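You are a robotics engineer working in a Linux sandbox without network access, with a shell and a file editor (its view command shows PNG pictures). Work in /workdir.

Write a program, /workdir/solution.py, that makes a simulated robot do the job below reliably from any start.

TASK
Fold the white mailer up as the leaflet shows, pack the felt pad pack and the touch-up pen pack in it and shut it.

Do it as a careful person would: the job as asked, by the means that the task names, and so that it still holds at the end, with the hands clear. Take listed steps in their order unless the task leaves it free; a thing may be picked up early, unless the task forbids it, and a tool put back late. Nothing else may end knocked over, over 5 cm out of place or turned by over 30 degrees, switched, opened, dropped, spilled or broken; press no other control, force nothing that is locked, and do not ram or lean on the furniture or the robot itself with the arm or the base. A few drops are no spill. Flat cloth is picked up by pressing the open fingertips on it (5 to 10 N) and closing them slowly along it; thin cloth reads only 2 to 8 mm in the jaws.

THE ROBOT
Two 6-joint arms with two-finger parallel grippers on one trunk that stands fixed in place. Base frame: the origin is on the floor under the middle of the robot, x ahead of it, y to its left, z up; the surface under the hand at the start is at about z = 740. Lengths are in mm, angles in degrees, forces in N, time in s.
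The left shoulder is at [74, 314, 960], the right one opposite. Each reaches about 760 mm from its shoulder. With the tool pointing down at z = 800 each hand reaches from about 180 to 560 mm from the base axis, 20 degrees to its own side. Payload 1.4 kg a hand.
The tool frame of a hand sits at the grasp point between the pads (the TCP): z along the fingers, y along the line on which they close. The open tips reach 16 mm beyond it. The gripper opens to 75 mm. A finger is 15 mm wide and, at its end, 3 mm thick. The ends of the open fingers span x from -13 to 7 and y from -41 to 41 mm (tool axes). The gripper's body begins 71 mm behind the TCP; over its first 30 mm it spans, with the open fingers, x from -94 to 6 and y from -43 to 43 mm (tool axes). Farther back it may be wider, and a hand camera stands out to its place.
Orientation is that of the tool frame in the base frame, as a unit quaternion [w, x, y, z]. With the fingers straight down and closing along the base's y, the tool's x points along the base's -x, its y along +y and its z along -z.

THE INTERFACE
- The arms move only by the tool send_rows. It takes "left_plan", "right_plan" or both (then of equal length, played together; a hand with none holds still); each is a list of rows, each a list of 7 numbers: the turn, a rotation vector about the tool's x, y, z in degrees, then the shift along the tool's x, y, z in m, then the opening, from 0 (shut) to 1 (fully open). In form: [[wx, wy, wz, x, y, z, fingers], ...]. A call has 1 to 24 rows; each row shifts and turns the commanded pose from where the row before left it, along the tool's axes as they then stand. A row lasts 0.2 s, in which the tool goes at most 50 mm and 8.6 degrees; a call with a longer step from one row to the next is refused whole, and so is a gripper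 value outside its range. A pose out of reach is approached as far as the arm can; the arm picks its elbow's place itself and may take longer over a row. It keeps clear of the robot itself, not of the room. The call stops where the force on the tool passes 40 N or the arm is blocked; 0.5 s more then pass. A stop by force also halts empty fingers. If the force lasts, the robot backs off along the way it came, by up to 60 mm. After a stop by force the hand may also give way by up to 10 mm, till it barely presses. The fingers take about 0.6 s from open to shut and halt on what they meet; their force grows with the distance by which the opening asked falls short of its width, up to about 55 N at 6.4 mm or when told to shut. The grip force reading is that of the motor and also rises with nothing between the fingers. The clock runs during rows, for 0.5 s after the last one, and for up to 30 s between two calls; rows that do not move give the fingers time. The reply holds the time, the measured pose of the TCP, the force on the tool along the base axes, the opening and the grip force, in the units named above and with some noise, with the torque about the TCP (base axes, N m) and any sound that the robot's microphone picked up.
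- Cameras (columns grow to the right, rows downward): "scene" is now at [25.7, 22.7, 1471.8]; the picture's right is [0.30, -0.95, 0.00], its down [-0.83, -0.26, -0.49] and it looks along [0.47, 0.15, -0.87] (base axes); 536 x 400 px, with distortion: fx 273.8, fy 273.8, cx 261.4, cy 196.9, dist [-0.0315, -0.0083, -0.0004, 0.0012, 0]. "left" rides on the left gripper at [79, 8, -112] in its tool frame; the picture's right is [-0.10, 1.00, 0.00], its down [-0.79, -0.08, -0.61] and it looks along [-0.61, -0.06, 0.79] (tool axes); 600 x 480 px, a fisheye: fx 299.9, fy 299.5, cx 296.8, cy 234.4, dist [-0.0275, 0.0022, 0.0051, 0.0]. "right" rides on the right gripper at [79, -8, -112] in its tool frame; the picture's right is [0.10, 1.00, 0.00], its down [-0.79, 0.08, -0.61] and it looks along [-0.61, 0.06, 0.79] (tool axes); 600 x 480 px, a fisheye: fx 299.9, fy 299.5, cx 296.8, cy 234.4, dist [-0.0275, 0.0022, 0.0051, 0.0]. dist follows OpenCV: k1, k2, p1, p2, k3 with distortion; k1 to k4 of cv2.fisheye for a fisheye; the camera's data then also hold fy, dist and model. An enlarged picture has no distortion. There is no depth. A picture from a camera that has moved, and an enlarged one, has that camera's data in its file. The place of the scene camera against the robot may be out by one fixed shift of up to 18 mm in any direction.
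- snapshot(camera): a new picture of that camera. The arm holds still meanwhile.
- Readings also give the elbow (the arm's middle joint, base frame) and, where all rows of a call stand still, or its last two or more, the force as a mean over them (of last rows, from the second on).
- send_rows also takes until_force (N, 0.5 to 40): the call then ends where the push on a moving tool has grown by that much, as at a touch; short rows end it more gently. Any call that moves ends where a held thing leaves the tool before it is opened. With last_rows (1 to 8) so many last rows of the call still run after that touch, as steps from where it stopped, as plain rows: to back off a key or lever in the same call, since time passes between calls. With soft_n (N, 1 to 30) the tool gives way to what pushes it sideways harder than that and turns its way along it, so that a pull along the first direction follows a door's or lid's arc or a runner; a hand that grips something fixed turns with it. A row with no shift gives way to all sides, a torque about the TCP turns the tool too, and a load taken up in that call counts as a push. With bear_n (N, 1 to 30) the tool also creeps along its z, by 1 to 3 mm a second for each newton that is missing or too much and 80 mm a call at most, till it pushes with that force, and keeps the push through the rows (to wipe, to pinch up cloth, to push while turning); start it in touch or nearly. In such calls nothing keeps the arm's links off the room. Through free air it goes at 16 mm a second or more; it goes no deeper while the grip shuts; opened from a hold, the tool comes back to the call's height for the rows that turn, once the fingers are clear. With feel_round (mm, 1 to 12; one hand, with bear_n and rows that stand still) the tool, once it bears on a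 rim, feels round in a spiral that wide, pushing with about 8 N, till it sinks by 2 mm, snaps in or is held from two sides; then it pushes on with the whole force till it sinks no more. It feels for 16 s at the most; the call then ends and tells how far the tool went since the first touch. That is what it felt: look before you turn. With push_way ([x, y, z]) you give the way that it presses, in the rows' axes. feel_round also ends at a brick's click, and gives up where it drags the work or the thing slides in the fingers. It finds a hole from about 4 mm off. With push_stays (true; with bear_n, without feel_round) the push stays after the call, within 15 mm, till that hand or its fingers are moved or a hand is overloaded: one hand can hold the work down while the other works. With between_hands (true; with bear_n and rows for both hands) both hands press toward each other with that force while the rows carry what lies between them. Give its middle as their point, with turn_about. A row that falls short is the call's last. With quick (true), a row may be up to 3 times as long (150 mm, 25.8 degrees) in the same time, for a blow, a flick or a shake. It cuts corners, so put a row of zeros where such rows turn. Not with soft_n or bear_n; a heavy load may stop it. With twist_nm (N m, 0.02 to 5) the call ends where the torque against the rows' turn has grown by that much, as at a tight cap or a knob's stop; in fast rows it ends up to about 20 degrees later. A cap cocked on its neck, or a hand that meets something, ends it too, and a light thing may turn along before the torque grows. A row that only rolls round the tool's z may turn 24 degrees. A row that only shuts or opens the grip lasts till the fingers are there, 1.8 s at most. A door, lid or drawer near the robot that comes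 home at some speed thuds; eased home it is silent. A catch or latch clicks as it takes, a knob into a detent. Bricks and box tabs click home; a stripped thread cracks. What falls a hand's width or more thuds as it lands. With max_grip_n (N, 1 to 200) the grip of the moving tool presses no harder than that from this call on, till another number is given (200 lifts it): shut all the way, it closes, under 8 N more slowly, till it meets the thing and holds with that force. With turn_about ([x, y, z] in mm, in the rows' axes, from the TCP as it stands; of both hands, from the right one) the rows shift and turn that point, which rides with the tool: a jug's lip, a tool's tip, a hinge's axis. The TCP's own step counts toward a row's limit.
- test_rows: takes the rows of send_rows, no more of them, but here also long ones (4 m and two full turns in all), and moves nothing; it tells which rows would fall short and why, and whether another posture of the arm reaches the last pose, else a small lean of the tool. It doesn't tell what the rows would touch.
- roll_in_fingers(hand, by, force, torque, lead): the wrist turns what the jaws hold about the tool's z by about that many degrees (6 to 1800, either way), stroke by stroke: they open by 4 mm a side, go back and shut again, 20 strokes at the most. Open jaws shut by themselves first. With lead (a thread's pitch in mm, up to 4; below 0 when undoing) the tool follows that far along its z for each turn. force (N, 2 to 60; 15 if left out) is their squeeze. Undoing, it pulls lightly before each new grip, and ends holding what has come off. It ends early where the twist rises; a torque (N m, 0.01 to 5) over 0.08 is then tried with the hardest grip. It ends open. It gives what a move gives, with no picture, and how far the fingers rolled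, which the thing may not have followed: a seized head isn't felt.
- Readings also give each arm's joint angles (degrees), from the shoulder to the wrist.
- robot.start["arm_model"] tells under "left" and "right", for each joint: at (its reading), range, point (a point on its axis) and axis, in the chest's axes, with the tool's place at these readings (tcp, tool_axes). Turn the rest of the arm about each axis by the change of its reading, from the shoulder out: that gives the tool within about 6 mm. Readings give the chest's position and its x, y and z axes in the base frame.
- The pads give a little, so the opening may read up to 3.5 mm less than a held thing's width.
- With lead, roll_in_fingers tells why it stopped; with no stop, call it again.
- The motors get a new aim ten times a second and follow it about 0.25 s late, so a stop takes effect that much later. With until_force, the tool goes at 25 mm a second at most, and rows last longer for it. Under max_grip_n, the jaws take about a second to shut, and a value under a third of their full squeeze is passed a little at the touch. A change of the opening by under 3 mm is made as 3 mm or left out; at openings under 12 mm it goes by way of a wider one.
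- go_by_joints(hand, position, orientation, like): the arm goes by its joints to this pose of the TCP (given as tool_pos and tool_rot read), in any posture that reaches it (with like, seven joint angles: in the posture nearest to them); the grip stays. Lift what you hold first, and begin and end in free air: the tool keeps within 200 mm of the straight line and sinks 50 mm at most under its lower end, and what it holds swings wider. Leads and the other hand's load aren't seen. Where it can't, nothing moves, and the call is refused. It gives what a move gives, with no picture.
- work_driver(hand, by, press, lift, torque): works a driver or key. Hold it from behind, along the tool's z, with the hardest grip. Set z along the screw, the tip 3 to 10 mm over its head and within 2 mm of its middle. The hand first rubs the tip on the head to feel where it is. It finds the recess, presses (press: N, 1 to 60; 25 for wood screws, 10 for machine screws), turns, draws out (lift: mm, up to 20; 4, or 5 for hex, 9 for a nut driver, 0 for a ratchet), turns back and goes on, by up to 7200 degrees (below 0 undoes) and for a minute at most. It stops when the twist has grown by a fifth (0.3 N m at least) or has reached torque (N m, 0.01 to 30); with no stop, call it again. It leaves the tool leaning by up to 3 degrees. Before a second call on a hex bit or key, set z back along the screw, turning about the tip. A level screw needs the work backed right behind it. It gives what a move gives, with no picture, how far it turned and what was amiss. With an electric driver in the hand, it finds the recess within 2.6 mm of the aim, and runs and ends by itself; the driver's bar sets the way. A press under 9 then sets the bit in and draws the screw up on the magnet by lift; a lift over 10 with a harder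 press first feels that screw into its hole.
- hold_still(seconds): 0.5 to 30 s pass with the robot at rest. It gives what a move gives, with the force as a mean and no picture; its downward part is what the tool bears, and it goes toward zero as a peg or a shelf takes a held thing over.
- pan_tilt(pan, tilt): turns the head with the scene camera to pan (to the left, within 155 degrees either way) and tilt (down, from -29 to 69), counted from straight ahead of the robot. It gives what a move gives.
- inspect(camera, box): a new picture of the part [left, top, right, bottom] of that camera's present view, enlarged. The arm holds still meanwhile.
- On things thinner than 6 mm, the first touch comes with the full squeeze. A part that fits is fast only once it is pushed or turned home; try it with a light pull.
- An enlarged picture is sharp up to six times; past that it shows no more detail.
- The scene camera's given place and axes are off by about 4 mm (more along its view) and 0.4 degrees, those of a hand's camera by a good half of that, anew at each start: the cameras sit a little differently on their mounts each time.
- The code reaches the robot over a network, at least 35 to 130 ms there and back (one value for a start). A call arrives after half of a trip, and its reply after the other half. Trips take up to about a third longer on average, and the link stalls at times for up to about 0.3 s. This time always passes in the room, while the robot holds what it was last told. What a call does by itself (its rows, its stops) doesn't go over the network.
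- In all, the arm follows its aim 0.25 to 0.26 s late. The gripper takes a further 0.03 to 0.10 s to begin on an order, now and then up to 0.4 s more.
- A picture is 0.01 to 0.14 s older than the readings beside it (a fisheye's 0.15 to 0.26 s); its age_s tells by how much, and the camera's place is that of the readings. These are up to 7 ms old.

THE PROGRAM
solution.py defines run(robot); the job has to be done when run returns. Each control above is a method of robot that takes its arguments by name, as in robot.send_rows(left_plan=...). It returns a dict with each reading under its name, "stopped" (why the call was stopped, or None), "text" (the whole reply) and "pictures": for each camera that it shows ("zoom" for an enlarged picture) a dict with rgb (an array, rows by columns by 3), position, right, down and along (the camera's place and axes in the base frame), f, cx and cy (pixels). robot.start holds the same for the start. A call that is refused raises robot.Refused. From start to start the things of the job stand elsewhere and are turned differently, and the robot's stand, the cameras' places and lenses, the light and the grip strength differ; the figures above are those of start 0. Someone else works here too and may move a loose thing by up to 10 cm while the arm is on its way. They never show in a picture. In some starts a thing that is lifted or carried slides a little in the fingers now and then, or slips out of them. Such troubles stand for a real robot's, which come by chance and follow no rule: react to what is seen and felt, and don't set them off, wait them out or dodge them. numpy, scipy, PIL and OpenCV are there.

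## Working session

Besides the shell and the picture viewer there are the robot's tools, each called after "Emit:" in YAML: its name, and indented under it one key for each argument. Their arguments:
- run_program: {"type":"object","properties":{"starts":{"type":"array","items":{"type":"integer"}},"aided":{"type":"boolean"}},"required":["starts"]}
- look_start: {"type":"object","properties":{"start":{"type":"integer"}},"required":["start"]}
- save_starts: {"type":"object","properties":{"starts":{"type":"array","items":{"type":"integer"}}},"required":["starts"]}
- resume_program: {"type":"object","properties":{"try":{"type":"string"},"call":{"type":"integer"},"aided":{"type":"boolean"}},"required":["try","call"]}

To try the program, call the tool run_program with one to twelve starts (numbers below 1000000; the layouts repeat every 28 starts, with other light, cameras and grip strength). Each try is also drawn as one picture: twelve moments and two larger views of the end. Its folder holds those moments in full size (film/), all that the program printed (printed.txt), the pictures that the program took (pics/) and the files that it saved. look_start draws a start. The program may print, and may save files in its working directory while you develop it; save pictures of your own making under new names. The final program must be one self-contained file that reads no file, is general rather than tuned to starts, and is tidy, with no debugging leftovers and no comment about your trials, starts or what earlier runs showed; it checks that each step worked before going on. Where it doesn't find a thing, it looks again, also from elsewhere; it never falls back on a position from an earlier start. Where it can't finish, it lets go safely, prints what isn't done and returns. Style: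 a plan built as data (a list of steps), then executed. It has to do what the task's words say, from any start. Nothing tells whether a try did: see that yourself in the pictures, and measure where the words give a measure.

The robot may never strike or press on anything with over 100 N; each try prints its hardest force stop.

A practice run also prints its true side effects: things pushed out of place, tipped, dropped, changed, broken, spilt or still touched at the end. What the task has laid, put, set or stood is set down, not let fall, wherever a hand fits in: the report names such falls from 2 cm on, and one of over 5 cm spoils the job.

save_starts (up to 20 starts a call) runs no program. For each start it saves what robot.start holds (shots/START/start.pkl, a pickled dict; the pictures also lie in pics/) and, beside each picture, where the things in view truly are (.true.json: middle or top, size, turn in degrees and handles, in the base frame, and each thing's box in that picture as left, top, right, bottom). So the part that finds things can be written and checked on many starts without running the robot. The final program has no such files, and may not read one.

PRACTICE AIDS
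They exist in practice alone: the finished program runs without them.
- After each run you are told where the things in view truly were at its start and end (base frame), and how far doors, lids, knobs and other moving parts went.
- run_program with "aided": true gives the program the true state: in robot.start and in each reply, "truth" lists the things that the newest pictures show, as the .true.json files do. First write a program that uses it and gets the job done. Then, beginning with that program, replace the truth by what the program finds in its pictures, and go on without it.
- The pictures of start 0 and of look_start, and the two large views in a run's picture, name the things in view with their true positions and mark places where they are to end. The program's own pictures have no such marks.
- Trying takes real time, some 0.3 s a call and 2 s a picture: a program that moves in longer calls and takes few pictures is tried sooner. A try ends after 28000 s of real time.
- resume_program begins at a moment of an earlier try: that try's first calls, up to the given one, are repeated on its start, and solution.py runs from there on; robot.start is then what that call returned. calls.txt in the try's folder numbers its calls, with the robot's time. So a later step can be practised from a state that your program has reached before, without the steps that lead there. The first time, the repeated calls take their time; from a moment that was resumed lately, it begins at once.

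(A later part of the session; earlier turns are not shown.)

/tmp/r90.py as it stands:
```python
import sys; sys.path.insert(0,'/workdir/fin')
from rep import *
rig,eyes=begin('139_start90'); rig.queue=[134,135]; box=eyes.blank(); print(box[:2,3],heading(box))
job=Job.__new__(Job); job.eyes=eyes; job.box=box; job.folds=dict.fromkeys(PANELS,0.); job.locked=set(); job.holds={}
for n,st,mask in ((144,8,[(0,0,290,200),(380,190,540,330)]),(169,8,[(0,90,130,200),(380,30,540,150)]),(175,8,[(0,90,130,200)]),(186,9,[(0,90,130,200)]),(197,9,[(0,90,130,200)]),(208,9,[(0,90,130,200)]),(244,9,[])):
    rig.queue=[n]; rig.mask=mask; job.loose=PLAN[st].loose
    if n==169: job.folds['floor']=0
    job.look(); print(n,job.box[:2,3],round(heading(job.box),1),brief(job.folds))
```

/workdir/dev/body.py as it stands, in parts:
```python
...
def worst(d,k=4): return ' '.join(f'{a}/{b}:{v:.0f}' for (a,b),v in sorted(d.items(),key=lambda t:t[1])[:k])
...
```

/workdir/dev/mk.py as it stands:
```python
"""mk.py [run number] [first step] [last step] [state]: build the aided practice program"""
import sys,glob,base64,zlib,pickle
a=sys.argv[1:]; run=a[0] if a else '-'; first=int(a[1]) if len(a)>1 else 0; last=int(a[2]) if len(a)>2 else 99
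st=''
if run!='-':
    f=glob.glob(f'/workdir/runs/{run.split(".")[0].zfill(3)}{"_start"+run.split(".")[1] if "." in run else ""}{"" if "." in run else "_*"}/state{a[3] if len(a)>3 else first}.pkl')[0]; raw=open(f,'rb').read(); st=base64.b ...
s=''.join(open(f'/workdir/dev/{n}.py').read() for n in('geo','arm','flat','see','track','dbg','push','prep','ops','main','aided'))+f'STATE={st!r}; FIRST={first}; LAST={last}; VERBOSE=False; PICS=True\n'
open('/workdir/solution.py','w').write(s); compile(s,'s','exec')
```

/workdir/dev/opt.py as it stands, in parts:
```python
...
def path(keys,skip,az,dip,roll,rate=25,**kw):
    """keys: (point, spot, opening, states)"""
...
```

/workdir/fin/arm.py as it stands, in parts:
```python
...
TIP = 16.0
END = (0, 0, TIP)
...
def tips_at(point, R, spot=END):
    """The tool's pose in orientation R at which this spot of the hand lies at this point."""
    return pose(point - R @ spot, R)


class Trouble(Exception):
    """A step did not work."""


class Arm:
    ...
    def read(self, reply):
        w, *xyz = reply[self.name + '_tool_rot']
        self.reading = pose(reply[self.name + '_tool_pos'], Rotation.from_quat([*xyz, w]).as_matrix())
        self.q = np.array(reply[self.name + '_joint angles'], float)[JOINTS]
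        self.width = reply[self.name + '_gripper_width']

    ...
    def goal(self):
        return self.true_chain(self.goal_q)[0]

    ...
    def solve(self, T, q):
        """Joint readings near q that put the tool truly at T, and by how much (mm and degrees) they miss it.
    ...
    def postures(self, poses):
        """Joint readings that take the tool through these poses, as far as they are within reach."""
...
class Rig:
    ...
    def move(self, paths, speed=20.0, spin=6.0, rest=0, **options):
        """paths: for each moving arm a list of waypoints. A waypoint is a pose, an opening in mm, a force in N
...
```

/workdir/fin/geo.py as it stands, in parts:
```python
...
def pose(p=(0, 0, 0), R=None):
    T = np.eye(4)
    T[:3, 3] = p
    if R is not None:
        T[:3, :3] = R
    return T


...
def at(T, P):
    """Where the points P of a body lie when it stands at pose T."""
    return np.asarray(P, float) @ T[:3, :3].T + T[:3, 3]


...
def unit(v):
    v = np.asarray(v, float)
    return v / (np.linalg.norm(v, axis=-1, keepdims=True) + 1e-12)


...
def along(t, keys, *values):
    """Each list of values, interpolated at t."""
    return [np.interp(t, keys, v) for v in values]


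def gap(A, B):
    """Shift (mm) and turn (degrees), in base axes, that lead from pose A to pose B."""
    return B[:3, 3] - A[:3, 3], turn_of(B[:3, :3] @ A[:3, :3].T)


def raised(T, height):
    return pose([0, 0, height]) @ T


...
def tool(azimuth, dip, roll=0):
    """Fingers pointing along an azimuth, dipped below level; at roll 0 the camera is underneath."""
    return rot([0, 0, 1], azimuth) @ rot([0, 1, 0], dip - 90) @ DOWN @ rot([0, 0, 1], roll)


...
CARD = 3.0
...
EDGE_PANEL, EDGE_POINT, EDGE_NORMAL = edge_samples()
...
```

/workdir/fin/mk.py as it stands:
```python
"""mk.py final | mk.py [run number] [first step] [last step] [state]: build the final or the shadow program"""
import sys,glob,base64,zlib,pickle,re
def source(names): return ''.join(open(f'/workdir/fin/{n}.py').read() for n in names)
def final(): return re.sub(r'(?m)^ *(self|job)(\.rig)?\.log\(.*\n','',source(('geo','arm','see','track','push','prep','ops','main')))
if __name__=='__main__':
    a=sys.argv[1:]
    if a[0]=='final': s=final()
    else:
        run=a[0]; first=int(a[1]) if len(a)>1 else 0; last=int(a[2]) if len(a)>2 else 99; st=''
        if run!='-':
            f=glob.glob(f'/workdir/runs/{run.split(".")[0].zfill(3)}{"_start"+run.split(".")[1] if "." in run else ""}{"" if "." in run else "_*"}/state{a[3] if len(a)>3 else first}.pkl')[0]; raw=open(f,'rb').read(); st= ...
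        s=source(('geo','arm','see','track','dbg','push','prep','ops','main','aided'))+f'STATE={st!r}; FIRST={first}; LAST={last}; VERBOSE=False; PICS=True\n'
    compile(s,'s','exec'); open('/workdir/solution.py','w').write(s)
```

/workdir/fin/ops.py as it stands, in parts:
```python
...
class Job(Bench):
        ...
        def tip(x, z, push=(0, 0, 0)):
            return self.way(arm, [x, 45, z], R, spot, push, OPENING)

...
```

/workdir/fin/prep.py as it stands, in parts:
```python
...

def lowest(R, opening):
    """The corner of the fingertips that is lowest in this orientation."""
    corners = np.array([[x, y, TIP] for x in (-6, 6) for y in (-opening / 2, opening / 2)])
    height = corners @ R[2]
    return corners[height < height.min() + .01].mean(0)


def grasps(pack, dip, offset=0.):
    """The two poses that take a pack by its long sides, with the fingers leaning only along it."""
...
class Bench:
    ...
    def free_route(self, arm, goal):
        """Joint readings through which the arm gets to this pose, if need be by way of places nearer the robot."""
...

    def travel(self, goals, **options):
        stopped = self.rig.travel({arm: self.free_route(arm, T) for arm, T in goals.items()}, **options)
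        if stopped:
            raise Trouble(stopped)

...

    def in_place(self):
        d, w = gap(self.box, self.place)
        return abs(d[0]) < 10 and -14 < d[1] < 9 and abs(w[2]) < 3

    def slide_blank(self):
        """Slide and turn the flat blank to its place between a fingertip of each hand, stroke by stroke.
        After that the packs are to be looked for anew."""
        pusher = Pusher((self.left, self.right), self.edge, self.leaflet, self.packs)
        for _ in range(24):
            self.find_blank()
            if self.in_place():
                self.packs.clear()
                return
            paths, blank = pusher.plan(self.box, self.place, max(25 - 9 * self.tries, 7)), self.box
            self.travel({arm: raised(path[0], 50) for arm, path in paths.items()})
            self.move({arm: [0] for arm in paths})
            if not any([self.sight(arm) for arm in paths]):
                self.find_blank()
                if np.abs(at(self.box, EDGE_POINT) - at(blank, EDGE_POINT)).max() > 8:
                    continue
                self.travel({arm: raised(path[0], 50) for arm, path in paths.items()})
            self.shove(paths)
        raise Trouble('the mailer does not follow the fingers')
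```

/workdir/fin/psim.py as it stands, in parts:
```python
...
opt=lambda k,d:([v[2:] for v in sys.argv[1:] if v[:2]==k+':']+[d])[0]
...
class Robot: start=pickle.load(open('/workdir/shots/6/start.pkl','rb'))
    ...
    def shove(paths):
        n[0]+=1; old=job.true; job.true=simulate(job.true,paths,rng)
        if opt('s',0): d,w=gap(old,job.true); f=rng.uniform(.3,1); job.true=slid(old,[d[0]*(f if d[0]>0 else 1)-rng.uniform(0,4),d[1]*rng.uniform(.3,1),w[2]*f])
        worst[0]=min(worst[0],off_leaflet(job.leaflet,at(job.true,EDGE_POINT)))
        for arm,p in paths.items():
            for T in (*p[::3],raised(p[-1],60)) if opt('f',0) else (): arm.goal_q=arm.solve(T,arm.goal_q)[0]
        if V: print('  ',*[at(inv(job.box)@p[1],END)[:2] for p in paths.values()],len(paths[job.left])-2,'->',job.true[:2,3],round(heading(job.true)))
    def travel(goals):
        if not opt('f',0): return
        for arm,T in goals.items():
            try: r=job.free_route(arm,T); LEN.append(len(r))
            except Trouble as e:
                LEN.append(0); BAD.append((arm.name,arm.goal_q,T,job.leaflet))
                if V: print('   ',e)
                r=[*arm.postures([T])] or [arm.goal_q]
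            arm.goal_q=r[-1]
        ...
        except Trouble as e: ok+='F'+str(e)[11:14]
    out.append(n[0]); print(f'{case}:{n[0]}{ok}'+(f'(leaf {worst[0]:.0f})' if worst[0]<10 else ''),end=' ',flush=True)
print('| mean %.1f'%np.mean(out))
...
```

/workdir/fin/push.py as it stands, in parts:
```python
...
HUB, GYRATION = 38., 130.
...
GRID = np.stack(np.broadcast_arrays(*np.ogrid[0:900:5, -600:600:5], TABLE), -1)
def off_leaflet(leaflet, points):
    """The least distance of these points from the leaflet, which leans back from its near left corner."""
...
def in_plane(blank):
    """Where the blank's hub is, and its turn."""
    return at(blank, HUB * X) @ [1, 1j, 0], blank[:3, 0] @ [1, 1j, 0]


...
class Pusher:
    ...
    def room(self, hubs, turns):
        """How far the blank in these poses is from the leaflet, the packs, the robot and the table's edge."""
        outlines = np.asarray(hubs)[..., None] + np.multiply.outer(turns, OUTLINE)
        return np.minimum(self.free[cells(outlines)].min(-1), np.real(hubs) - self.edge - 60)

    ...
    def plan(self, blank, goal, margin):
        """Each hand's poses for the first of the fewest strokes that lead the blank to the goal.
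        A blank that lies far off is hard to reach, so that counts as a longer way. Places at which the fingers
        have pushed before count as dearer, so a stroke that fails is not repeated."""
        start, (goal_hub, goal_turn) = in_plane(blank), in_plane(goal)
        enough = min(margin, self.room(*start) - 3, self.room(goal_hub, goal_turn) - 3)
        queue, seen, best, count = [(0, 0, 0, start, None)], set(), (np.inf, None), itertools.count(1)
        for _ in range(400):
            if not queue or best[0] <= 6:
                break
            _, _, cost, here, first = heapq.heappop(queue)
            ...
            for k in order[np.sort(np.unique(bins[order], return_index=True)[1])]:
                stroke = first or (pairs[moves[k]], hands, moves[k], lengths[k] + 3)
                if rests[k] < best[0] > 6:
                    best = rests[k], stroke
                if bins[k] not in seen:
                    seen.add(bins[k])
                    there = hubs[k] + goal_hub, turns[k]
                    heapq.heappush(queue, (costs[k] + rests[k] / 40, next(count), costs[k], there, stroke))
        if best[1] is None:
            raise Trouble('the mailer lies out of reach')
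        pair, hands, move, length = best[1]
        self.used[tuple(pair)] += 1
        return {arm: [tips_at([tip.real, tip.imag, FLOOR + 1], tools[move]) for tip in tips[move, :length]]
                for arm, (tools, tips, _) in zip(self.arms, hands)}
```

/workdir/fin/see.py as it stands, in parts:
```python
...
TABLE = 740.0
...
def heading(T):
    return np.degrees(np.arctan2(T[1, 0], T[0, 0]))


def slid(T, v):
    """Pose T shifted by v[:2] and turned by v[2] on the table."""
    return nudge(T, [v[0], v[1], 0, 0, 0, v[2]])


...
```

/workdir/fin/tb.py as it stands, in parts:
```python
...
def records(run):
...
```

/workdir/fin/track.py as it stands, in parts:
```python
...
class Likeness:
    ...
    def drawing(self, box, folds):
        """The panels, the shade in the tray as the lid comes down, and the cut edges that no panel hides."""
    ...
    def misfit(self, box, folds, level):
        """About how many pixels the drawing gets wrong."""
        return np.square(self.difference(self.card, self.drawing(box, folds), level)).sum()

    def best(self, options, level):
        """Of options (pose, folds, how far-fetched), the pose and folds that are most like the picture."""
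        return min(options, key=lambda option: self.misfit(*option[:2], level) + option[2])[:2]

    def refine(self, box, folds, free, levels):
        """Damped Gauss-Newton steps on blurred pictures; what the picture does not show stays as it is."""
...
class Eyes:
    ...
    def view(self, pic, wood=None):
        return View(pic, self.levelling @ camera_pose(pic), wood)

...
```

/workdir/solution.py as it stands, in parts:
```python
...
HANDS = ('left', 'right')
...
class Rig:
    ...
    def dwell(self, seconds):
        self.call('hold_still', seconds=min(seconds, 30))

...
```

```bash
cd /workdir; ls -d runs/05[5-9]*; for r in runs/056_start10 runs/056_start5 runs/058*; do echo == $r; cut -c1-150 $r/printed.txt | head -14; done; grep -n "def drag" -A28 runs/058*/solution.py | head -60 | cut -c1-190; for f in $(grep -l drawn runs/09*/log.txt runs/1*/log.txt); do grep -h "place\|look\|drawn" $f | grep -B1 -A1 "drawn" | grep -o "look \[[^]]*\]\|drawn" | tr '\n' ' '; grep -o "place.*" $f; echo; done | grep . | cut -c1-250
```

```text
runs/055_start6
runs/056_start10
runs/056_start5
runs/057_start5
runs/058_start5
runs/059_start10
== runs/056_start10
TROUBLE 4 slide_blank the mailer does not follow the fingers
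end call 137 
== runs/056_start5
TROUBLE 4 slide_blank the mailer does not follow the fingers
end call 141 
== runs/058_start5
5 0.5 90 -40 (0, 0) got -17 [-28.  12.] at [240.   0.] [-78.   1.] slip [ -32. -116.] [-4. 18.] lag [-10.  -2.] [-0. -0.]
5 0.5 90 40 (0, 0) got 22 [-33.  -8.] at [232. -61.] [-85.  62.] slip [ 0. 33.] [-23. -83.] lag [-2.  1.] [-5.  3.]
2.5 0.5 90 -40 (0, 0) got -9 [-44.  -1.] at [238. -17.] [-79.   7.] slip [ -52. -149.] [ 8. 17.] lag [-5. -0.] [-0.  1.]
9 0.5 90 40 (0, 0) got 24 [-35.  -9.] at [ 168. -106.] [-86. 111.] slip [4. 8.] [-33. -56.] lag [-5.  1.] [22. 10.]
5 0.5 70 -40 (0, 0) got -10 [-51.  -0.] at [233. -58.] [-86.  38.] slip [ -84. -143.] [8. 9.] lag [-6. -4.] [-1.  2.]
5 0.2 90 -40 (0, 0) got -11 [-47.  -4.] at [239. -39.] [-79.   8.] slip [ -49. -129.] [3. 7.] lag [15. -5.] [-3.  3.]
5 0.8 90 -30 (0, 0) got -7 [-45.   0.] at [237. -29.] [-80.   0.] slip [ -36. -136.] [3. 6.] lag [-15.  -4.] [ 5. -1.]
5 0.5 90 0 (-50, 0) got 0 [22. -1.] at [232. -60.] [-86. -35.] slip [3. 7.] [ 6. 18.] lag [-14.  -1.] [-3.  2.]
5 0.5 90 0 (0, 60) got 0 [  1. -24.] at [231. -60.] [-87. -35.] slip [27. -5.] [25. -3.] lag [-1. -4.] [2. 2.]
5 0.5 90 0 (40, -60) got -1 [-17.  14.] at [232. -62.] [-82. -10.] slip [-14.  -7.] [-20. -18.] lag [ 2. -3.] [-1.  7.]
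end call 110 
look [451.   76.9] drawn look [443.9  79.7] place [438.  82.]
look [445.5  11.7] drawn look [439.1  15.9] place [434.  20.]
look [447.3  49.1] drawn look [440.7  54. ] place [434.  61.]
look [437.3 103.5] drawn look [436.4 113.3] 
look [500.6 100.3] drawn look [496.8 101.5] look [496.2  92. ] drawn look [486.1  97.2] look [495.4 126.2] drawn look [493.4 112.8] look [495.3 135.7] drawn look [493.1 115.2] place [486. 105.]
look [448.8  25.4] drawn look [440.7  22. ] place [434.  20.]
look [437.1  54.6] drawn look [434.3  65.6] place [434.   72.9]
look [339.3  18.3] drawn look [342.4  12.2] drawn look [342.1  10.8] drawn look [344.2  12.5] place [424.  76.]
look [449.6  56.7] drawn look [445.9  58.8] place [436.   60.4]
```

```bash
cd /workdir; tail -42 runs/058_start5/solution.py | cut -c1-220; grep -l "339.3  18.3" runs/*/log.txt
```

```text
def restore(robot,st):
    job=Job.__new__(Job); rig=job.rig=Rig.__new__(Rig); rig.robot=robot; rig.reply=robot.start; rig.arms={}; rig.heard=set(); rig.moved=[]
    for n,d in st['arms'].items(): rig.arms[n]=Arm.__new__(Arm); rig.arms[n].__dict__.update(d)
    job.left=rig.left=rig.arms['left']; job.right=rig.right=rig.arms['right']; job.__dict__.update(st['job']); rig.calls=st['calls']
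    e=job.eyes=Eyes.__new__(Eyes); pic,e.levelling,wood=st['eyes']; e.rig=rig; e.whole=e.view({**pic,'rgb':np.full((400,536,3),200,'u1')},wood)
    return job
def run(robot):
    if STATE: job=restore(robot,pickle.loads(zlib.decompress(base64.b64decode(STATE))))
    else: job=Job(robot); job.true_folds={}
    try:
        for k,(name,*args) in list(enumerate(PLAN))[FIRST:LAST]:
            pickle.dump(dump(job),open(f'state{k}.pkl','wb')); LOG.append(f'== {k} {name} {args} call {job.rig.calls}'); job.step=k
            if name=='park':
                job.find_pack(args[0],job.rig.arms[args[1]]); LOG.append(f'  pack {job.packs[args[0]][:2,3]}')
                if job.parked(args[0]): continue
            getattr(job,name)(*[job.rig.arms.get(a,a) for a in args])
            if name=='survey': LOG.append(f'  edge {job.edge} leaflet {job.leaflet} place {job.place[:2,3]}')
        pickle.dump(dump(job),open(f'state{k+1}.pkl','wb'))
    except Trouble as e: print('TROUBLE',k,name,e); LOG.append(f'TROUBLE {e}'); job.log('end',True)
    finally: open('log.txt','w').write('\n'.join(LOG))
    print('end call',job.rig.calls,brief(job.folds))
STATE='eJzFWndcU0nXDhKqYGEV7GADbNjAQnHugooIghRREBdCCgGBxCRIE6miQMAWRUFYihVBsaCo4ESlvCoWEKW5UpWmBAuuqOAbMje6ugj46u/75o/czDnnnnlmnjNzZ869QcR9c6cRRCWAp8klklgebJ7onzuVxkH/PEkeVB5dkktku1KoPFMJrhSZTmVzeFxlTy8Ppq+WI5nBomp5eLlzX
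G=np.array([(x,y,1.5) for x in range(-100,260,6) for y in range(-210,211,6) if any(cv2.pointPolygonTest(p[3].astype('f4'),(x,y),False)>=0 for p in PANELS.values())])
G=G[np.linalg.norm(G[:,None,:2]-EDGE_POINT[:,:2],axis=2).min(1)>17]
def experiment(self):
    def box(): 
        self.eyes.zoom(at(self.box,EDGE_POINT)); self.true=true_box(self.rig.reply,self.true); self.box=self.gauge@self.true
    for N,ff,az,dip,turn_,shift in((5,.5,90,50,-40,(0,0)),(5,.5,90,50,40,(0,0)),(2.5,.5,90,50,-40,(0,0)),(9,.5,90,50,40,(0,0)),(5,.5,70,50,-40,(0,0)),(5,.2,90,50,-40,(0,0)),(5,.8,90,50,-30,(0,0)),(5,.5,90,50,0,(-50,0)),(
        B=self.box; hub=pose(38*X); goal=slid(B@hub,[*shift,turn_]); goal[:2,3]=[450,60] if turn_ else goal[:2,3]
        route=[T@inv(hub) for T in between([B@hub,goal])]; paths={}; P=at(route[len(route)//2],G)
        for arm in(self.left,self.right):
            R=tool(-az*arm.side,dip); g=G[np.argmax(arm.side*P[:,1]-.8*np.abs(P[:,0]-440))]
            paths[arm]=[tips_at(at(T,g),R,lowest(R,0)) for T in route]
        try:
            self.travel({a:raised(p[0],50) for a,p in paths.items()}); self.move({a:[0] for a in paths})
            self.move({a:[p[0],[0,0,-N]] for a,p in paths.items()},speed=8,rest=1); p0={a:at(a.now,END) for a in paths}
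            self.move({a:[(Q,list(ff*N*unit(gap(A,Q)[0])-N*Z)) for A,Q in zip(p,p[1:])] for a,p in paths.items()},speed=12,rest=2)
        except Trouble as e: print(str(e)[:60]); self.move({a:[raised(a.goal,60)] for a in paths}); box(); continue
        p1={a:at(a.now,END) for a in paths}
        self.move({a:[[0,0,0],raised(p[-1],60)] for a,p in paths.items()},speed=12); box()
        print(N,ff,az,turn_,shift,'got',round(heading(self.box)-heading(B)),gap(goal,self.box@hub)[0][:2].round(),'at',*[at(inv(B),p0[a])[:2].round() for a in paths],'slip',*[(at(inv(self.box),p1[a])-at(inv(B),p0[a]))[:2
Job.experiment=experiment; PLAN[FIRST]=('experiment',); LAST=FIRST+1
runs/114_start46/log.txt
```

```bash
cd /workdir/fin; export OMP_NUM_THREADS=1 OPENBLAS_NUM_THREADS=1; python - <<'EOF'
import sys; sys.path.insert(0,'/tmp'); from ef import sub
sub('push','''        """Each hand's poses for the first of the fewest strokes that lead the blank to the goal.
''','''        """Each hand's poses for the first of the fewest strokes that lead the blank to the goal; None in a dead end.
''')
sub('push','''        if best[1] is None:
            raise Trouble('the mailer lies out of reach')
''','''        if not queue and best[0] > 40:
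            return None
''')
sub('push','''                for arm, (tools, tips, _) in zip(self.arms, hands)}
''','''                for arm, (tools, tips, _) in zip(self.arms, hands)}

    def plan_drag(self, blank, goal, margin):
        """Each hand's first and last pose for drawing the blank toward the goal under the fingertips, or None."""
        (hub, turn), steps = in_plane(blank), np.arange(-80, 81, 10)
        shifts = np.add.outer(steps, steps * 1j).ravel()
        rooms = self.room(hub + np.outer([.3, .6, 1], shifts), turn).min(0)
        shifts = shifts[rooms > min(margin, self.room(hub, turn) - 3)]
        shift, paths = shifts[np.abs(hub + shifts - in_plane(goal)[0]).argmin()], {}
        for arm in self.arms:
            R, tips = tool(-90 * arm.side, 55), hub + 70j * arm.side + np.array([0, shift])
            paths[arm] = [tips_at([tip.real, tip.imag, TABLE + CARD], R, lowest(R, 0)) for tip in tips]
        if abs(shift) > 25 and all(len([*arm.postures(path)]) == 2 for arm, path in paths.items()):
            return paths
        return None

    def bar(self, arm, T):
        """Plan no more strokes in which this hand comes to this place."""
        self.charts[arm] &= np.linalg.norm(GRID - at(T, END), axis=-1) > 12
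''')
sub('prep','''def lowest(R, opening):
    """The corner of the fingertips that is lowest in this orientation."""
    corners = np.array([[x, y, TIP] for x in (-6, 6) for y in (-opening / 2, opening / 2)])
    height = corners @ R[2]
    return corners[height < height.min() + .01].mean(0)


''','')
sub('arm','''class Trouble(Exception):''','''def lowest(R, opening):
    """The corner of the fingertips that is lowest in this orientation."""
    corners = np.array([[x, y, TIP] for x in (-6, 6) for y in (-opening / 2, opening / 2)])
    height = corners @ R[2]
    return corners[height < height.min() + .01].mean(0)


class Trouble(Exception):''')
sub('prep','''    def travel(self, goals, **options):
        stopped = self.rig.travel(''','''    def can_travel(self, arm, goal):
        try:
            return bool(self.free_route(arm, goal))
        except Trouble:
            return False

    def travel(self, goals, **options):
        stopped = self.rig.travel(''')
sub('prep','''    def in_place(self):''','''    def drag(self, paths):
        """Press the fingertips on the blank and draw it along."""
        way = unit(gap(*paths[self.left])[0])
        self.move({arm: [first, [0, 0, -5]] for arm, (first, _) in paths.items()}, speed=8, rest=1)
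        self.move({arm: [(last, list(2.5 * way - 5 * Z))] for arm, (_, last) in paths.items()}, speed=8, rest=2)
        self.log('dragged')
        self.move({arm: [[0, 0, 0], raised(last, 60)] for arm, (_, last) in paths.items()}, speed=12)

    def next_stroke(self, pusher):
        """How to move the blank next, and the hands' paths. Near the trunk the fingers can't get behind its edges."""
        means = [(self.shove, pusher.plan), (self.drag, pusher.plan_drag)]
        near = in_plane(self.box)[0].real < 340 and self.tries % 2 == 0
        for act, plan in means[::-1] if near else means:
            for _ in range(6):
                paths = plan(self.box, self.place, max(25 - 9 * self.tries, 7))
                if paths is None:
                    break
                barred = [arm for arm, path in paths.items() if not self.can_travel(arm, raised(path[0], 50))]
                if not barred:
                    return act, paths
                for arm in barred:
                    pusher.bar(arm, paths[arm][0])
        raise Trouble('the mailer lies out of reach')

    def in_place(self):''')
sub('prep','''            paths, blank = pusher.plan(self.box, self.place, max(25 - 9 * self.tries, 7)), self.box
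''','''            (act, paths), blank = self.next_stroke(pusher), self.box
''')
sub('prep','''            self.shove(paths)
        raise''','''            act(paths)
        raise''')
s=open('psim.py').read()
s=s.replace("    def travel(goals):","""    def drag(paths):
        n[0]+=1; D.append(case); d=gap(*paths[job.left])[0]; job.true=job.true@pose(HUB*X); job.true=slid(job.true,[*d[:2]*rng.uniform(.45,.85),rng.normal(0,3)])@pose(-HUB*X); worst[0]=min(worst[0],off_leaflet(job.leaflet,at(job.true,EDGE_POINT)))
        for arm,p in paths.items():
            for T in (*p,raised(p[-1],60)) if opt('f',0) else (): arm.goal_q=arm.solve(T,arm.goal_q)[0]
        if V: print('   drag',d[:2],'->',job.true[:2,3],round(heading(job.true)))
    job.drag=drag
    if not opt('f',0): job.can_travel=lambda *a:True
    def travel(goals):""").replace("LEN=[];","LEN=[]; D=[];").replace("print(f'{case}:{n[0]}{ok}'","print(f'{case}:{n[0]}{ok}'+'d'*D.count(case)")
open('psim.py','w').write(s)
EOF
N='r:168 + np.clip(true - read, 0, 15)=>183'
time (timeout 250 python psim.py 15 31 l:15 n:1 s:1 t:3 "$N"; for p in 290,104,80 261,185,90; do python psim.py 0 1 l:15 "$N" "x:job.true=on_table($p)" f:1 t:2; done;  python psim.py 0 1 l:16 f:1 v:1 "x:job.true=on_table(419,153,-106)"); cat /tmp/tb90.txt; echo; cat /tmp/tb130.txt
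```

```text
15:8d 16:7d 17:9d 18:7d 19:10d 20:8d 21:12dd 22:7d 23:11dd 24:8d 25:8d 26:7d 27:8d 28:11d 29:9d 30:7d | mean 8.6
0:6dd | mean 6.0
routes [0 8 4]
0:5dd | mean 5.0
routes [0 7 2 1]
[419. 153.] -106 place [434.  50.] edge 206 leaflet [ 556. -113.]
   [-112.  -30.] [ 51. 185.] 12 -> [390. 135.] -64
   [-77. 143.] [228. -79.] 13 -> [352.  94.] -20
   [-115.   72.] [ 144. -125.] 9 -> [410. 102.] -8
   [ 77. 142.] [ -54. -185.] 7 -> [425.  53.] -1
0:4 | mean 4.0
routes [0 5 3]
106_start35 581 27 [-0.7 -0.1  0.1] lid=64/53
106_start35 583 27 [-0.7 -0.5  0.1] lid=86/71
106_start39 511 27 [-0.4 -0.5  0.3] tuck=96/125
106_start39 515 27 [-1.  -1.1  0.3] lid=87/70 tuck=140/115

106_start35 579 27 [-0.9 -0.   0. ] tuck=97/125
106_start35 581 27 [-0.7 -0.1  0.1] lid=63/53
106_start35 583 27 [-0.8 -0.3  0. ] lid=86/71
106_start39 515 27 [-0.7 -1.1  0.1] lid=87/70 tuck=140/115
real	1m2.838s
user	0m36.140s
sys	0m4.457s
```

```bash
cd /workdir/fin; export OMP_NUM_THREADS=1 OPENBLAS_NUM_THREADS=1; python - <<'EOF'
import sys; sys.path.insert(0,'/tmp'); from ef import sub
sub('track','CUT_SHADE = 90','CUT_SHADE = 130')
sub('ops','''        """Card springs back, so a wall is first laid almost onto the floor and kept there a while."""''','''        """Card springs back, so a wall is first laid almost onto the floor and kept there a while.
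        Its ears meet the side flaps there and stay bent back a little."""''')
sub('ops','''        self.rig.dwell(30)
        self.log('front')
''','''        self.rig.dwell(30)
        self.folds.update({side + ' front ear': -11 for side in HANDS})
        self.log('front')
''')
EOF
python /tmp/r90.py | tail -5; sed -i "s/    if n==169/    if n==186: job.folds.update({s+' front ear':-11 for s in HANDS})\n    if n==169/" /tmp/r90.py; python /tmp/r90.py | tail -4; cd ..; python fin/mk.py - 0 5; sed -i 's/PICS=True/PICS=False/' solution.py
```

```text
175 [442.6  15.5] 0.2 front=59 back=41 lid=3 lfe=3 rfe=2
186 [442.6  15.3] 0.1 front=86 back=40 lid=3 lfe=-10 rfe=-12
197 [443.   15.1] 0.2 front=87 back=40 lid=3 lfe=-12 rfe=-13
208 [443.2  15. ] 0.2 front=87 back=40 lid=3 lfe=-14 rfe=-14
244 [444.1  14.7] 0.1 front=87 back=40 lid=3 lfe=-15 lbe=4 rfe=-15 rbe=3
186 [442.6  15.3] 0.2 front=86 back=40 lid=3 lfe=-10 rfe=-12
197 [443.   15.1] 0.2 front=87 back=40 lid=3 lfe=-12 rfe=-13
208 [443.2  14.9] 0.1 front=87 back=41 lid=3 lfe=-14 rfe=-14
244 [444.1  14.7] 0.2 front=87 back=40 lid=3 lfe=-15 lbe=3 rfe=-16 rbe=3
```

Emit:
run_program:
  starts: [88,94,116]
  aided: true

```text
start 88: the program ran to its end; ended at 252 s after 202 calls; force stops 0; side effects: none; picture: runs/140_start88/film.png
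truly, at the start (base frame, mm): white mailer middle [335.0, 17.0, 741.0], turned 24.0 degrees; felt pad pack middle [380.0, -392.0, 748.0], turned 9.0 degrees; white mailer inside top [334.0, 21.0, 743.0], turned 24.0 degrees; touch-up pen pack middle [486.0, 346.0, 748.0], turned 169.0 degrees; white mailer left front ear middle [264.0, -101.0, 741.0], turned to -0.0 degrees (shut 90.0, open 0.0); white mailer front wall middle [367.0, -56.0, 741.0], turned to 0.0 degrees (shut 90.0, open 0.0); white mailer lid middle [271.0, 163.0, 741.0], turned to -0.0 degrees (shut 90.0, open 0.0); white mailer back wall middle [303.0, 91.0, 741.0], turned to -0.0 degrees (shut 90.0, open 0.0); white mailer left outer wall middle [223.0, -32.0, 741.0], turned to -0.0 degrees (shut 90.0, open 0.0); white mailer left wall top middle [193.0, -45.0, 741.0], turned to -0.0 degrees (shut 90.0, open 0.0); white mailer right lid wing middle [365.0, 205.0, 741.0], turned to 0.0 degrees (shut 90.0, open 0.0); white mailer tuck flap middle [241.0, 232.0, 741.0], turned to -0.0 degrees (shut 90.0, open 0.0); white mailer right back ear middle [406.0, 135.0, 741.0], turned to 0.0 degrees (shut 90.0, open 0.0); white mailer left inner wall middle [165.0, -58.0, 741.0], turned to -0.0 degrees (shut 90.0, open 0.0); white mailer left lid wing middle [177.0, 122.0, 741.0], turned to 0.0 degrees (shut 90.0, open 0.0); white mailer left back ear middle [200.0, 44.0, 741.0], turned to 0.0 degrees (shut 90.0, open 0.0)
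truly, at the end (base frame, mm): white mailer middle [436.0, 14.0, 742.0], turned -90.0 degrees; felt pad pack middle [380.0, -392.0, 748.0], turned 9.0 degrees; white mailer inside top [440.0, 14.0, 743.0], turned -90.0 degrees; touch-up pen pack middle [406.0, 417.0, 748.0], turned 180.0 degrees; white mailer right front ear middle [358.0, -99.0, 742.0], turned to -0.0 degrees (shut 90.0, open 0.0); white mailer left inner wall middle [435.0, 201.0, 742.0], turned to 0.0 degrees (shut 90.0, open 0.0); white mailer left wall top middle [435.0, 169.0, 742.0], turned to -0.0 degrees (shut 90.0, open 0.0); white mailer right wall top middle [437.0, -141.0, 742.0], turned to -0.0 degrees (shut 90.0, open 0.0); white mailer left back ear middle [514.0, 127.0, 742.0], turned to 0.0 degrees (shut 90.0, open 0.0); white mailer right outer wall middle [437.0, -108.0, 742.0], turned to 0.0 degrees (shut 90.0, open 0.0); white mailer right inner wall middle [438.0, -172.0, 742.0], turned to 0.0 degrees (shut 90.0, open 0.0); white mailer left outer wall middle [435.0, 137.0, 742.0], turned to -0.0 degrees (shut 90.0, open 0.0); white mailer left lid wing middle [595.0, 119.0, 742.0], turned to 0.0 degrees (shut 90.0, open 0.0); white mailer front wall middle [356.0, 14.0, 742.0], turned to -0.0 degrees (shut 90.0, open 0.0); white mailer left front ear middle [356.0, 126.0, 742.0], turned to 0.0 degrees (shut 90.0, open 0.0); white mailer right back ear middle [516.0, -98.0, 742.0], turned to 0.1 degrees (shut 90.0, open 0.0)
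truly, parts that move: white mailer left front ear turns from 90 (shut) to 0 (open) degrees: -0 at the start, -0 to -0 on the way, 0 at the end; white mailer front wall turns from 90 (shut) to 0 (open) degrees: 0 at the start, 0 to 0 on the way, -0 at the end; white mailer lid turns from 90 (shut) to 0 (open) degrees: -0 at the start, -0 to -0 on the way, 0 at the end; white mailer back wall turns from 90 (shut) to 0 (open) degrees: -0 at the start, -0 to -0 on the way, -0 at the end; white mailer left outer wall turns from 90 (shut) to 0 (open) degrees: -0 at the start, -0 to -0 on the way, -0 at the end; white mailer left wall top turns from 90 (shut) to 0 (open) degrees: -0 at the start, -0 to -0 on the way, -0 at the end; white mailer right lid wing turns from 90 (shut) to 0 (open) degrees: 0 at the start, 0 to 0.1 on the way, 0.1 at the end; white mailer tuck flap turns from 90 (shut) to 0 (open) degrees: -0 at the start, -0 to -0 on the way, 0 at the end
end call 202 looks off: 0

start 94: the program ran to its end; ended at 199 s after 165 calls; force stops 0; side effects: none; picture: runs/140_start94/film.png
truly, at the start (base frame, mm): white mailer middle [428.0, 120.0, 741.0], turned 158.0 degrees; felt pad pack middle [365.0, -318.0, 748.0], turned -48.0 degrees; white mailer inside top [426.0, 116.0, 743.0], turned 158.0 degrees; touch-up pen pack middle [378.0, 398.0, 748.0], turned 151.0 degrees; white mailer right lid wing middle [272.0, 12.0, 741.0], turned to 0.0 degrees (shut 90.0, open 0.0); white mailer tuck flap middle [339.0, -97.0, 741.0], turned to -0.0 degrees (shut 90.0, open 0.0); white mailer lid middle [367.0, -27.0, 741.0], turned to -0.0 degrees (shut 90.0, open 0.0); white mailer right back ear middle [294.0, 90.0, 741.0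], turned to 0.0 degrees (shut 90.0, open 0.0); white mailer right front ear middle [354.0, 236.0, 741.0], turned to -0.0 degrees (shut 90.0, open 0.0); white mailer back wall middle [397.0, 45.0, 741.0], turned to -0.0 degrees (shut 90.0, open 0.0); white mailer right wall top middle [285.0, 179.0, 741.0], turned to -0.0 degrees (shut 90.0, open 0.0); white mailer right inner wall middle [256.0, 191.0, 741.0], turned to -0.0 degrees (shut 90.0, open 0.0); white mailer right outer wall middle [315.0, 167.0, 741.0], turned to -0.0 degrees (shut 90.0, open 0.0); white mailer left lid wing middle [462.0, -67.0, 741.0], turned to 0.0 degrees (shut 90.0, open 0.0); white mailer front wall middle [459.0, 194.0, 741.0], turned to 0.0 degrees (shut 90.0, open 0.0); white mailer left back ear middle [502.0, 4.0, 741.0], turned to 0.0 degrees (shut 90.0, open 0.0)
truly, at the end (base frame, mm): white mailer middle [437.0, 57.0, 742.0], turned -89.0 degrees; felt pad pack middle [335.0, -394.0, 748.0], turned -61.0 degrees; white mailer inside top [441.0, 57.0, 743.0], turned -89.0 degrees; touch-up pen pack middle [415.0, 455.0, 748.0], turned 179.0 degrees; white mailer left lid wing middle [595.0, 163.0, 742.0], turned to -0.0 degrees (shut 90.0, open 0.0); white mailer left back ear middle [514.0, 171.0, 742.0], turned to 0.0 degrees (shut 90.0, open 0.0); white mailer right inner wall middle [441.0, -129.0, 742.0], turned to -0.0 degrees (shut 90.0, open 0.0); white mailer right wall top middle [440.0, -98.0, 742.0], turned to 0.0 degrees (shut 90.0, open 0.0); white mailer right front ear middle [360.0, -57.0, 742.0], turned to 0.0 degrees (shut 90.0, open 0.0); white mailer right outer wall middle [439.0, -66.0, 742.0], turned to -0.0 degrees (shut 90.0, open 0.0); white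 mailer left outer wall middle [435.0, 179.0, 742.0], turned to 0.0 degrees (shut 90.0, open 0.0); white mailer left wall top middle [434.0, 212.0, 742.0], turned to -0.0 degrees (shut 90.0, open 0.0); white mailer lid middle [596.0, 60.0, 742.0], turned to 0.0 degrees (shut 90.0, open 0.0); white mailer back wall middle [518.0, 59.0, 742.0], turned to -0.0 degrees (shut 90.0, open 0.0); white mailer left inner wall middle [433.0, 243.0, 742.0], turned to 0.0 degrees (shut 90.0, open 0.0); white mailer right back ear middle [518.0, -54.0, 742.0], turned to 0.0 degrees (shut 90.0, open 0.0)
truly, parts that move: white mailer right lid wing turns from 90 (shut) to 0 (open) degrees: 0 at the start, 0 to 0 on the way, -0 at the end; white mailer tuck flap turns from 90 (shut) to 0 (open) degrees: -0 at the start, -0 to -0 on the way, 0 at the end; white mailer lid turns from 90 (shut) to 0 (open) degrees: -0 at the start, -0 to -0 on the way, 0 at the end; white mailer right back ear turns from 90 (shut) to 0 (open) degrees: 0 at the start, 0 to 0 on the way, 0 at the end; white mailer right front ear turns from 90 (shut) to 0 (open) degrees: -0 at the start, -0 to -0 on the way, 0 at the end; white mailer back wall turns from 90 (shut) to 0 (open) degrees: -0 at the start, -0 to -0 on the way, -0 at the end; white mailer right wall top turns from 90 (shut) to 0 (open) degrees: -0 at the start, -0 to -0 on the way, 0 at the end; white mailer right inner wall turns from 90 (shut) to 0 (open) degrees: -0 at the start, -0 to -0 on the way, -0 at the end
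lay the felt pad pack aside: the felt pad pack was moved, or the fingers missed it
again 2
end call 165 looks off: 0

start 116: the program ran to its end; ended at 261 s after 213 calls; force stops 0; side effects: none; picture: runs/140_start116/film.png
truly, at the start (base frame, mm): white mailer middle [335.0, 17.0, 741.0], turned 24.0 degrees; felt pad pack middle [380.0, -391.0, 748.0], turned 9.0 degrees; white mailer inside top [334.0, 21.0, 743.0], turned 24.0 degrees; touch-up pen pack middle [485.0, 346.0, 748.0], turned 169.0 degrees; white mailer back wall middle [303.0, 91.0, 741.0], turned to -0.0 degrees (shut 90.0, open 0.0); white mailer lid middle [271.0, 163.0, 741.0], turned to -0.0 degrees (shut 90.0, open 0.0); white mailer right lid wing middle [365.0, 205.0, 741.0], turned to 0.0 degrees (shut 90.0, open 0.0); white mailer right back ear middle [406.0, 135.0, 741.0], turned to 0.0 degrees (shut 90.0, open 0.0); white mailer tuck flap middle [241.0, 232.0, 741.0], turned to -0.0 degrees (shut 90.0, open 0.0); white mailer left lid wing middle [177.0, 122.0, 741.0], turned to 0.0 degrees (shut 90.0, open 0.0); white mailer left front ear middle [264.0, -100.0, 741.0], turned to -0.0 degrees (shut 90.0, open 0.0); white mailer left back ear middle [200.0, 44.0, 741.0], turned to 0.0 degrees (shut 90.0, open 0.0); white mailer right outer wall middle [447.0, 66.0, 741.0], turned to -0.0 degrees (shut 90.0, open 0.0); white mailer front wall middle [367.0, -56.0, 741.0], turned to 0.0 degrees (shut 90.0, open 0.0); white mailer left outer wall middle [223.0, -32.0, 741.0], turned to -0.0 degrees (shut 90.0, open 0.0); white mailer right wall top middle [477.0, 79.0, 741.0], turned to -0.0 degrees (shut 90.0, open 0.0)
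truly, at the end (base frame, mm): white mailer middle [454.0, 22.0, 742.0], turned -88.0 degrees; felt pad pack middle [380.0, -391.0, 748.0], turned 9.0 degrees; white mailer inside top [458.0, 22.0, 743.0], turned -88.0 degrees; touch-up pen pack middle [424.0, 434.0, 748.0], turned 180.0 degrees; white mailer left lid wing middle [611.0, 130.0, 742.0], turned to -0.0 degrees (shut 90.0, open 0.0); white mailer right front ear middle [379.0, -93.0, 741.0], turned to -0.0 degrees (shut 90.0, open 0.0); white mailer left back ear middle [530.0, 137.0, 742.0], turned to 0.1 degrees (shut 90.0, open 0.0); white mailer right wall top middle [460.0, -133.0, 742.0], turned to -0.0 degrees (shut 90.0, open 0.0); white mailer right inner wall middle [461.0, -164.0, 742.0], turned to 0.0 degrees (shut 90.0, open 0.0); white mailer right outer wall middle [459.0, -101.0, 742.0], turned to 0.0 degrees (shut 90.0, open 0.0); white mailer left outer wall middle [450.0, 144.0, 742.0], turned to 0.0 degrees (shut 90.0, open 0.0); white mailer left wall top middle [449.0, 177.0, 742.0], turned to -0.0 degrees (shut 90.0, open 0.0); white mailer lid middle [614.0, 27.0, 742.0], turned to 0.0 degrees (shut 90.0, open 0.0); white mailer left inner wall middle [448.0, 208.0, 742.0], turned to 0.0 degrees (shut 90.0, open 0.0); white mailer back wall middle [535.0, 24.0, 741.0], turned to -0.0 degrees (shut 90.0, open 0.0); white mailer front wall middle [374.0, 19.0, 742.0], turned to -0.0 degrees (shut 90.0, open 0.0)
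truly, parts that move: white mailer back wall turns from 90 (shut) to 0 (open) degrees: -0 at the start, -0 to -0 on the way, -0 at the end; white mailer lid turns from 90 (shut) to 0 (open) degrees: -0 at the start, -0 to -0 on the way, 0 at the end; white mailer right lid wing turns from 90 (shut) to 0 (open) degrees: 0 at the start, 0 to 0.1 on the way, 0 at the end; white mailer right back ear turns from 90 (shut) to 0 (open) degrees: 0 at the start, 0 to 0.1 on the way, 0.1 at the end; white mailer tuck flap turns from 90 (shut) to 0 (open) degrees: -0 at the start, -0 to -0 on the way, 0 at the end; white mailer left lid wing turns from 90 (shut) to 0 (open) degrees: 0 at the start, 0 to 0 on the way, -0 at the end; white mailer left front ear turns from 90 (shut) to 0 (open) degrees: -0 at the start, -0 to -0 on the way, 0 at the end; white mailer left back ear turns from 90 (shut) to 0 (open) degrees: 0 at the start, 0 to 0.1 on the way, 0.1 at the end
end call 213 looks off: 0
```

```bash
cd /workdir; for s in 88 116 94; do echo == $s; grep -v "sight\|^    " runs/140_start$s/log.txt | sed -n '/(4) call/,$p' | cut -c1-110 | paste - - ; done; sed -n '/(2) call/,/(3) call/p' runs/140_start94/log.txt | cut -c1-150; cat /tmp/tb90.txt; echo; cat /tmp/tb130.txt
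```

```text
== 88
== slide the mailer between the hands try 0 (4) call 46	  blank [338.7  26.6] 113.9
  55 dragged: @392,-16,741 y111 | l[ 28 -87   5]w0 r[-98 -32   3]w0	  blank [395.3  -6. ] 111.4
  78 stroke 14 of 14: @375,-10,742 y68 | l[ -68 -143    0]w0 r[-34 125   0]w0	  blank [378.3   0.3] 67.7
  102 stroke 16 of 16: @444,59,742 y41 | l[277  14   0]w0 r[ 4 43  1]w0	  blank [446.5  68.2] 41.0
  125 stroke 13 of 13: @424,96,742 y18 | l[243 -39   2]w0 r[-131   -8    1]w0	  blank [426.6 104.8] 18.6
  146 stroke 13 of 13: @428,76,742 y8 | l[203 -13   1]w0 r[-142 -188    0]w0	  blank [430.8  84.8] 8.5
  159 stroke 5 of 5: @434,52,742 y4 | l[ 90 108   0]w0 r[-108   54    0]w0	  blank [436.3  61.1] 4.4
  174 stroke 5 of 5: @439,33,742 y-5 | l[190  88  -1]w0 r[-124  -69    0]w0	  blank [441.5  42.2] -4.7
  188 stroke 5 of 5: @444,1,742 y1 | l[-42 177   1]w0 r[130 110  -1]w0	  blank [446.8  11.1] 0.7
  199 stroke 3 of 3: @436,14,742 y0 | l[ 49 198  -1]w0 r[ -88 -122    2]w0	  blank [438.9  23.9] 0.6
== 116
== slide the mailer between the hands try 0 (4) call 46	  blank [315.5  10. ] 114.1
  55 dragged: @385,1,742 y113 | l[ 47 -97   5]w0 r[-77 -39   3]w0	  blank [365.   -5.7] 113.0
  79 stroke 15 of 15: @369,12,742 y65 | l[ -75 -140    0]w0 r[-27 127   1]w0	  blank [349.7   5.3] 64.9
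  105 stroke 18 of 18: @446,65,742 y28 | l[ 291 -142    0]w0 r[39 94  5]w0	  blank [425.7  58.4] 28.3
  116 stroke 4 of 10: @448,60,742 y24 | l[237  54   0]w0 r[ -86 -136    3]w0	  blank [427.2  52.9] 24.2
  127 stroke 4 of 8: @449,55,742 y20 | l[236  54   1]w0 r[ -85 -134    3]w0	  blank [428.   48.1] 19.7
  140 stroke 5 of 5: @445,83,742 y13 | l[ 83 207   0]w0 r[-91 -97   4]w0	  blank [423.7  76.2] 12.9
  158 stroke 8 of 8: @454,47,742 y-1 | l[198  53   0]w0 r[-100 -192    4]w0	  blank [433.1  40. ] -0.3
  172 stroke 5 of 5: @461,19,742 y-2 | l[ 30 187   0]w0 r[143  99   3]w0	  blank [440.3  12.1] -1.9
  187 stroke 2 of 2: @463,14,742 y0 | l[-84 128   0]w0 r[ -47 -193    3]w0	  blank [442.4   6.4] 0.4
  198 stroke 3 of 3: @453,9,742 y5 | l[ 27 190  -1]w0 r[ -17 -217    3]w0	  blank [432.8   2.5] 5.8
  210 stroke 3 of 3: @455,21,742 y2 | l[155 128  -1]w0 r[ -86 -119    4]w0	  blank [434.1  14.9] 2.3
== 94
== slide the mailer between the hands try 0 (4) call 60	  blank [424.6 118.6] -112.5
  76 stroke 8 of 8: @409,108,742 y270 | l[  47 -208    1]w0 r[160 161  -1]w0	  blank [405.6 107.1] -90.0
  93 stroke 9 of 9: @385,135,742 y-66 | l[-119  -96    0]w0 r[-56 167  -1]w0	  blank [381.9 134.1] -66.3
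  112 stroke 10 of 10: @345,118,742 y-36 | l[-126   47    0]w0 r[247  13   2]w0	  blank [341.5 116.2] -36.3
  132 stroke 11 of 11: @410,114,742 y-26 | l[-60  27   0]w0 r[231 -51   2]w0	  blank [406.8 112.3] -26.2
  148 stroke 8 of 8: @414,69,742 y-8 | l[-108   60    1]w0 r[ 193 -107    1]w0	  blank [410.4  68.2] -8.0
  162 stroke 5 of 5: @437,57,742 y1 | l[147 139  -1]w0 r[   1 -201   -1]w0	  blank [433.4  56. ] 1.0
== lay the felt pad pack aside try 0 (2) call 32
  felt pad pack [ 363.6 -317.4] 134
  felt pad pack [ 363.6 -317.4] 132
  37 seen [0.7 0.  1.5]: @428,120,741 y248 t0 | r[426 110  77]w75
  39 still False:  | r[426 111  33]w75
  40 lag [ 0.7 -0.7  5.5]:  | r[426 112  12]w71
  41 lag [ 0.5 -1.   4.5]:  | r[427 112  11]w71
  42 gripped:  | r[426 111   3]w0
  44 trouble the felt pad pack was moved, or the fingers missed it:  | r[425 111  72]w75
== lay the felt pad pack aside try 1 (2) call 44
  felt pad pack [ 333.6 -393.1] 119
== lay the pen pack aside try 0 (3) call 45
106_start35 581 27 [-0.7 -0.1  0.1] lid=64/53
106_start35 583 27 [-0.7 -0.5  0.1] lid=86/71
106_start39 511 27 [-0.4 -0.5  0.3] tuck=96/125
106_start39 515 27 [-1.  -1.1  0.3] lid=87/70 tuck=140/115
106_start41 517 27 [-0.8 -0.7  0.1] lid=65/49
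106_start41 519 27 [-1.   0.3  0.6] lid=83/70
109_start21 197 8 [-0.2  0.3 -0.2] rbe=-12/-0
114_start49 177 8 [-0.4 -0.7  0.1] front=58/104
114_start49 209 10 [-0.5  1.  -0.3] rbe=-12/-0

106_start35 579 27 [-0.9 -0.   0. ] tuck=97/125
106_start35 581 27 [-0.7 -0.1  0.1] lid=63/53
106_start35 583 27 [-0.8 -0.3  0. ] lid=86/71
106_start39 515 27 [-0.7 -1.1  0.1] lid=87/70 tuck=140/115
106_start41 519 27 [-0.9  0.1  0.5] lid=83/70
109_start21 197 8 [-0.   0.2 -0.2] rbe=-11/-0
109_start21 492 27 [-0.8 -1.7  0.1] lid=58/69
114_start49 177 8 [ 0.4 -0.2 -0.2] front=62/104
114_start49 192 9 [ 0.3 -0.2 -0.1] front=62/88
114_start49 209 10 [-0.1  0.9 -0.3] rbe=-12/-0
118_start24 633 29 [-1.3 -0.3 -0.4] lid=81/73
125_start66 210 8 [-0.4 -0.5 -0. ] front=61/103
```

```bash
cd /workdir; cat > /tmp/v.py <<'EOF'
import sys; sys.path.insert(0,'/workdir/fin')
import tb; from tb import *
ims=[]
for run,call in (('114_start49',177),('114_start49',192),('125_start66',210),('118_start24',0)):
    for e,L in records(run):
        if e['call']==call or not call and e['step']==8 and e['folds']['front']>90:
            f={**e['prior'][1],**e['folds']}; box,f=L.refine(e['box'],f,['front','left front ear','right front ear','back'],(2,1,1))
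            print(run,e['prior'][1]['front'],[(a,round(L.misfit(box,{**f,'front':a},2)),round(L.misfit(box,{**f,'front':a},1))) for a in(55,60,65,f['front']-2,f['front'],f['front']+2)])
            g=lambda i:cv2.cvtColor(i,cv2.COLOR_GRAY2BGR)
            ims.append(np.hstack([L.view.pic['rgb'][...,::-1],g(L.card*L.known//1),g(L.drawing(box,f))])[200:]); break
cv2.imwrite('/tmp/m.png',np.vstack(ims))
EOF
OMP_NUM_THREADS=1 python /tmp/v.py
```

```text
114_start49 -1.3706744425243849 [(55, 796, 603), (60, 533, 462), (65, 494, 435), (np.float64(103.15366656352172), 507, 443), (np.float64(105.15366656352172), 504, 424), (np.float64(107.15366656352172), 507, 440)]
114_start49 60.75571354543077 [(55, 910, 752), (60, 660, 641), (65, 631, 606), (np.float64(86.19127328501489), 612, 565), (np.float64(88.19127328501489), 601, 498), (np.float64(90.19127328501489), 613, 554)]
125_start66 -0.20843669331321066 [(55, 630, 499), (60, 310, 320), (65, 254, 276), (np.float64(102.75898117974705), 238, 236), (np.float64(104.75898117974705), 234, 215), (np.float64(106.75898117974705), 236, 237)]
118_start24 -0.4632976228830084 [(55, 958, 789), (60, 736, 641), (65, 728, 654), (np.float64(101.98130536986832), 760, 682), (np.float64(103.98130536986832), 754, 655), (np.float64(105.98130536986832), 757, 677)]
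```

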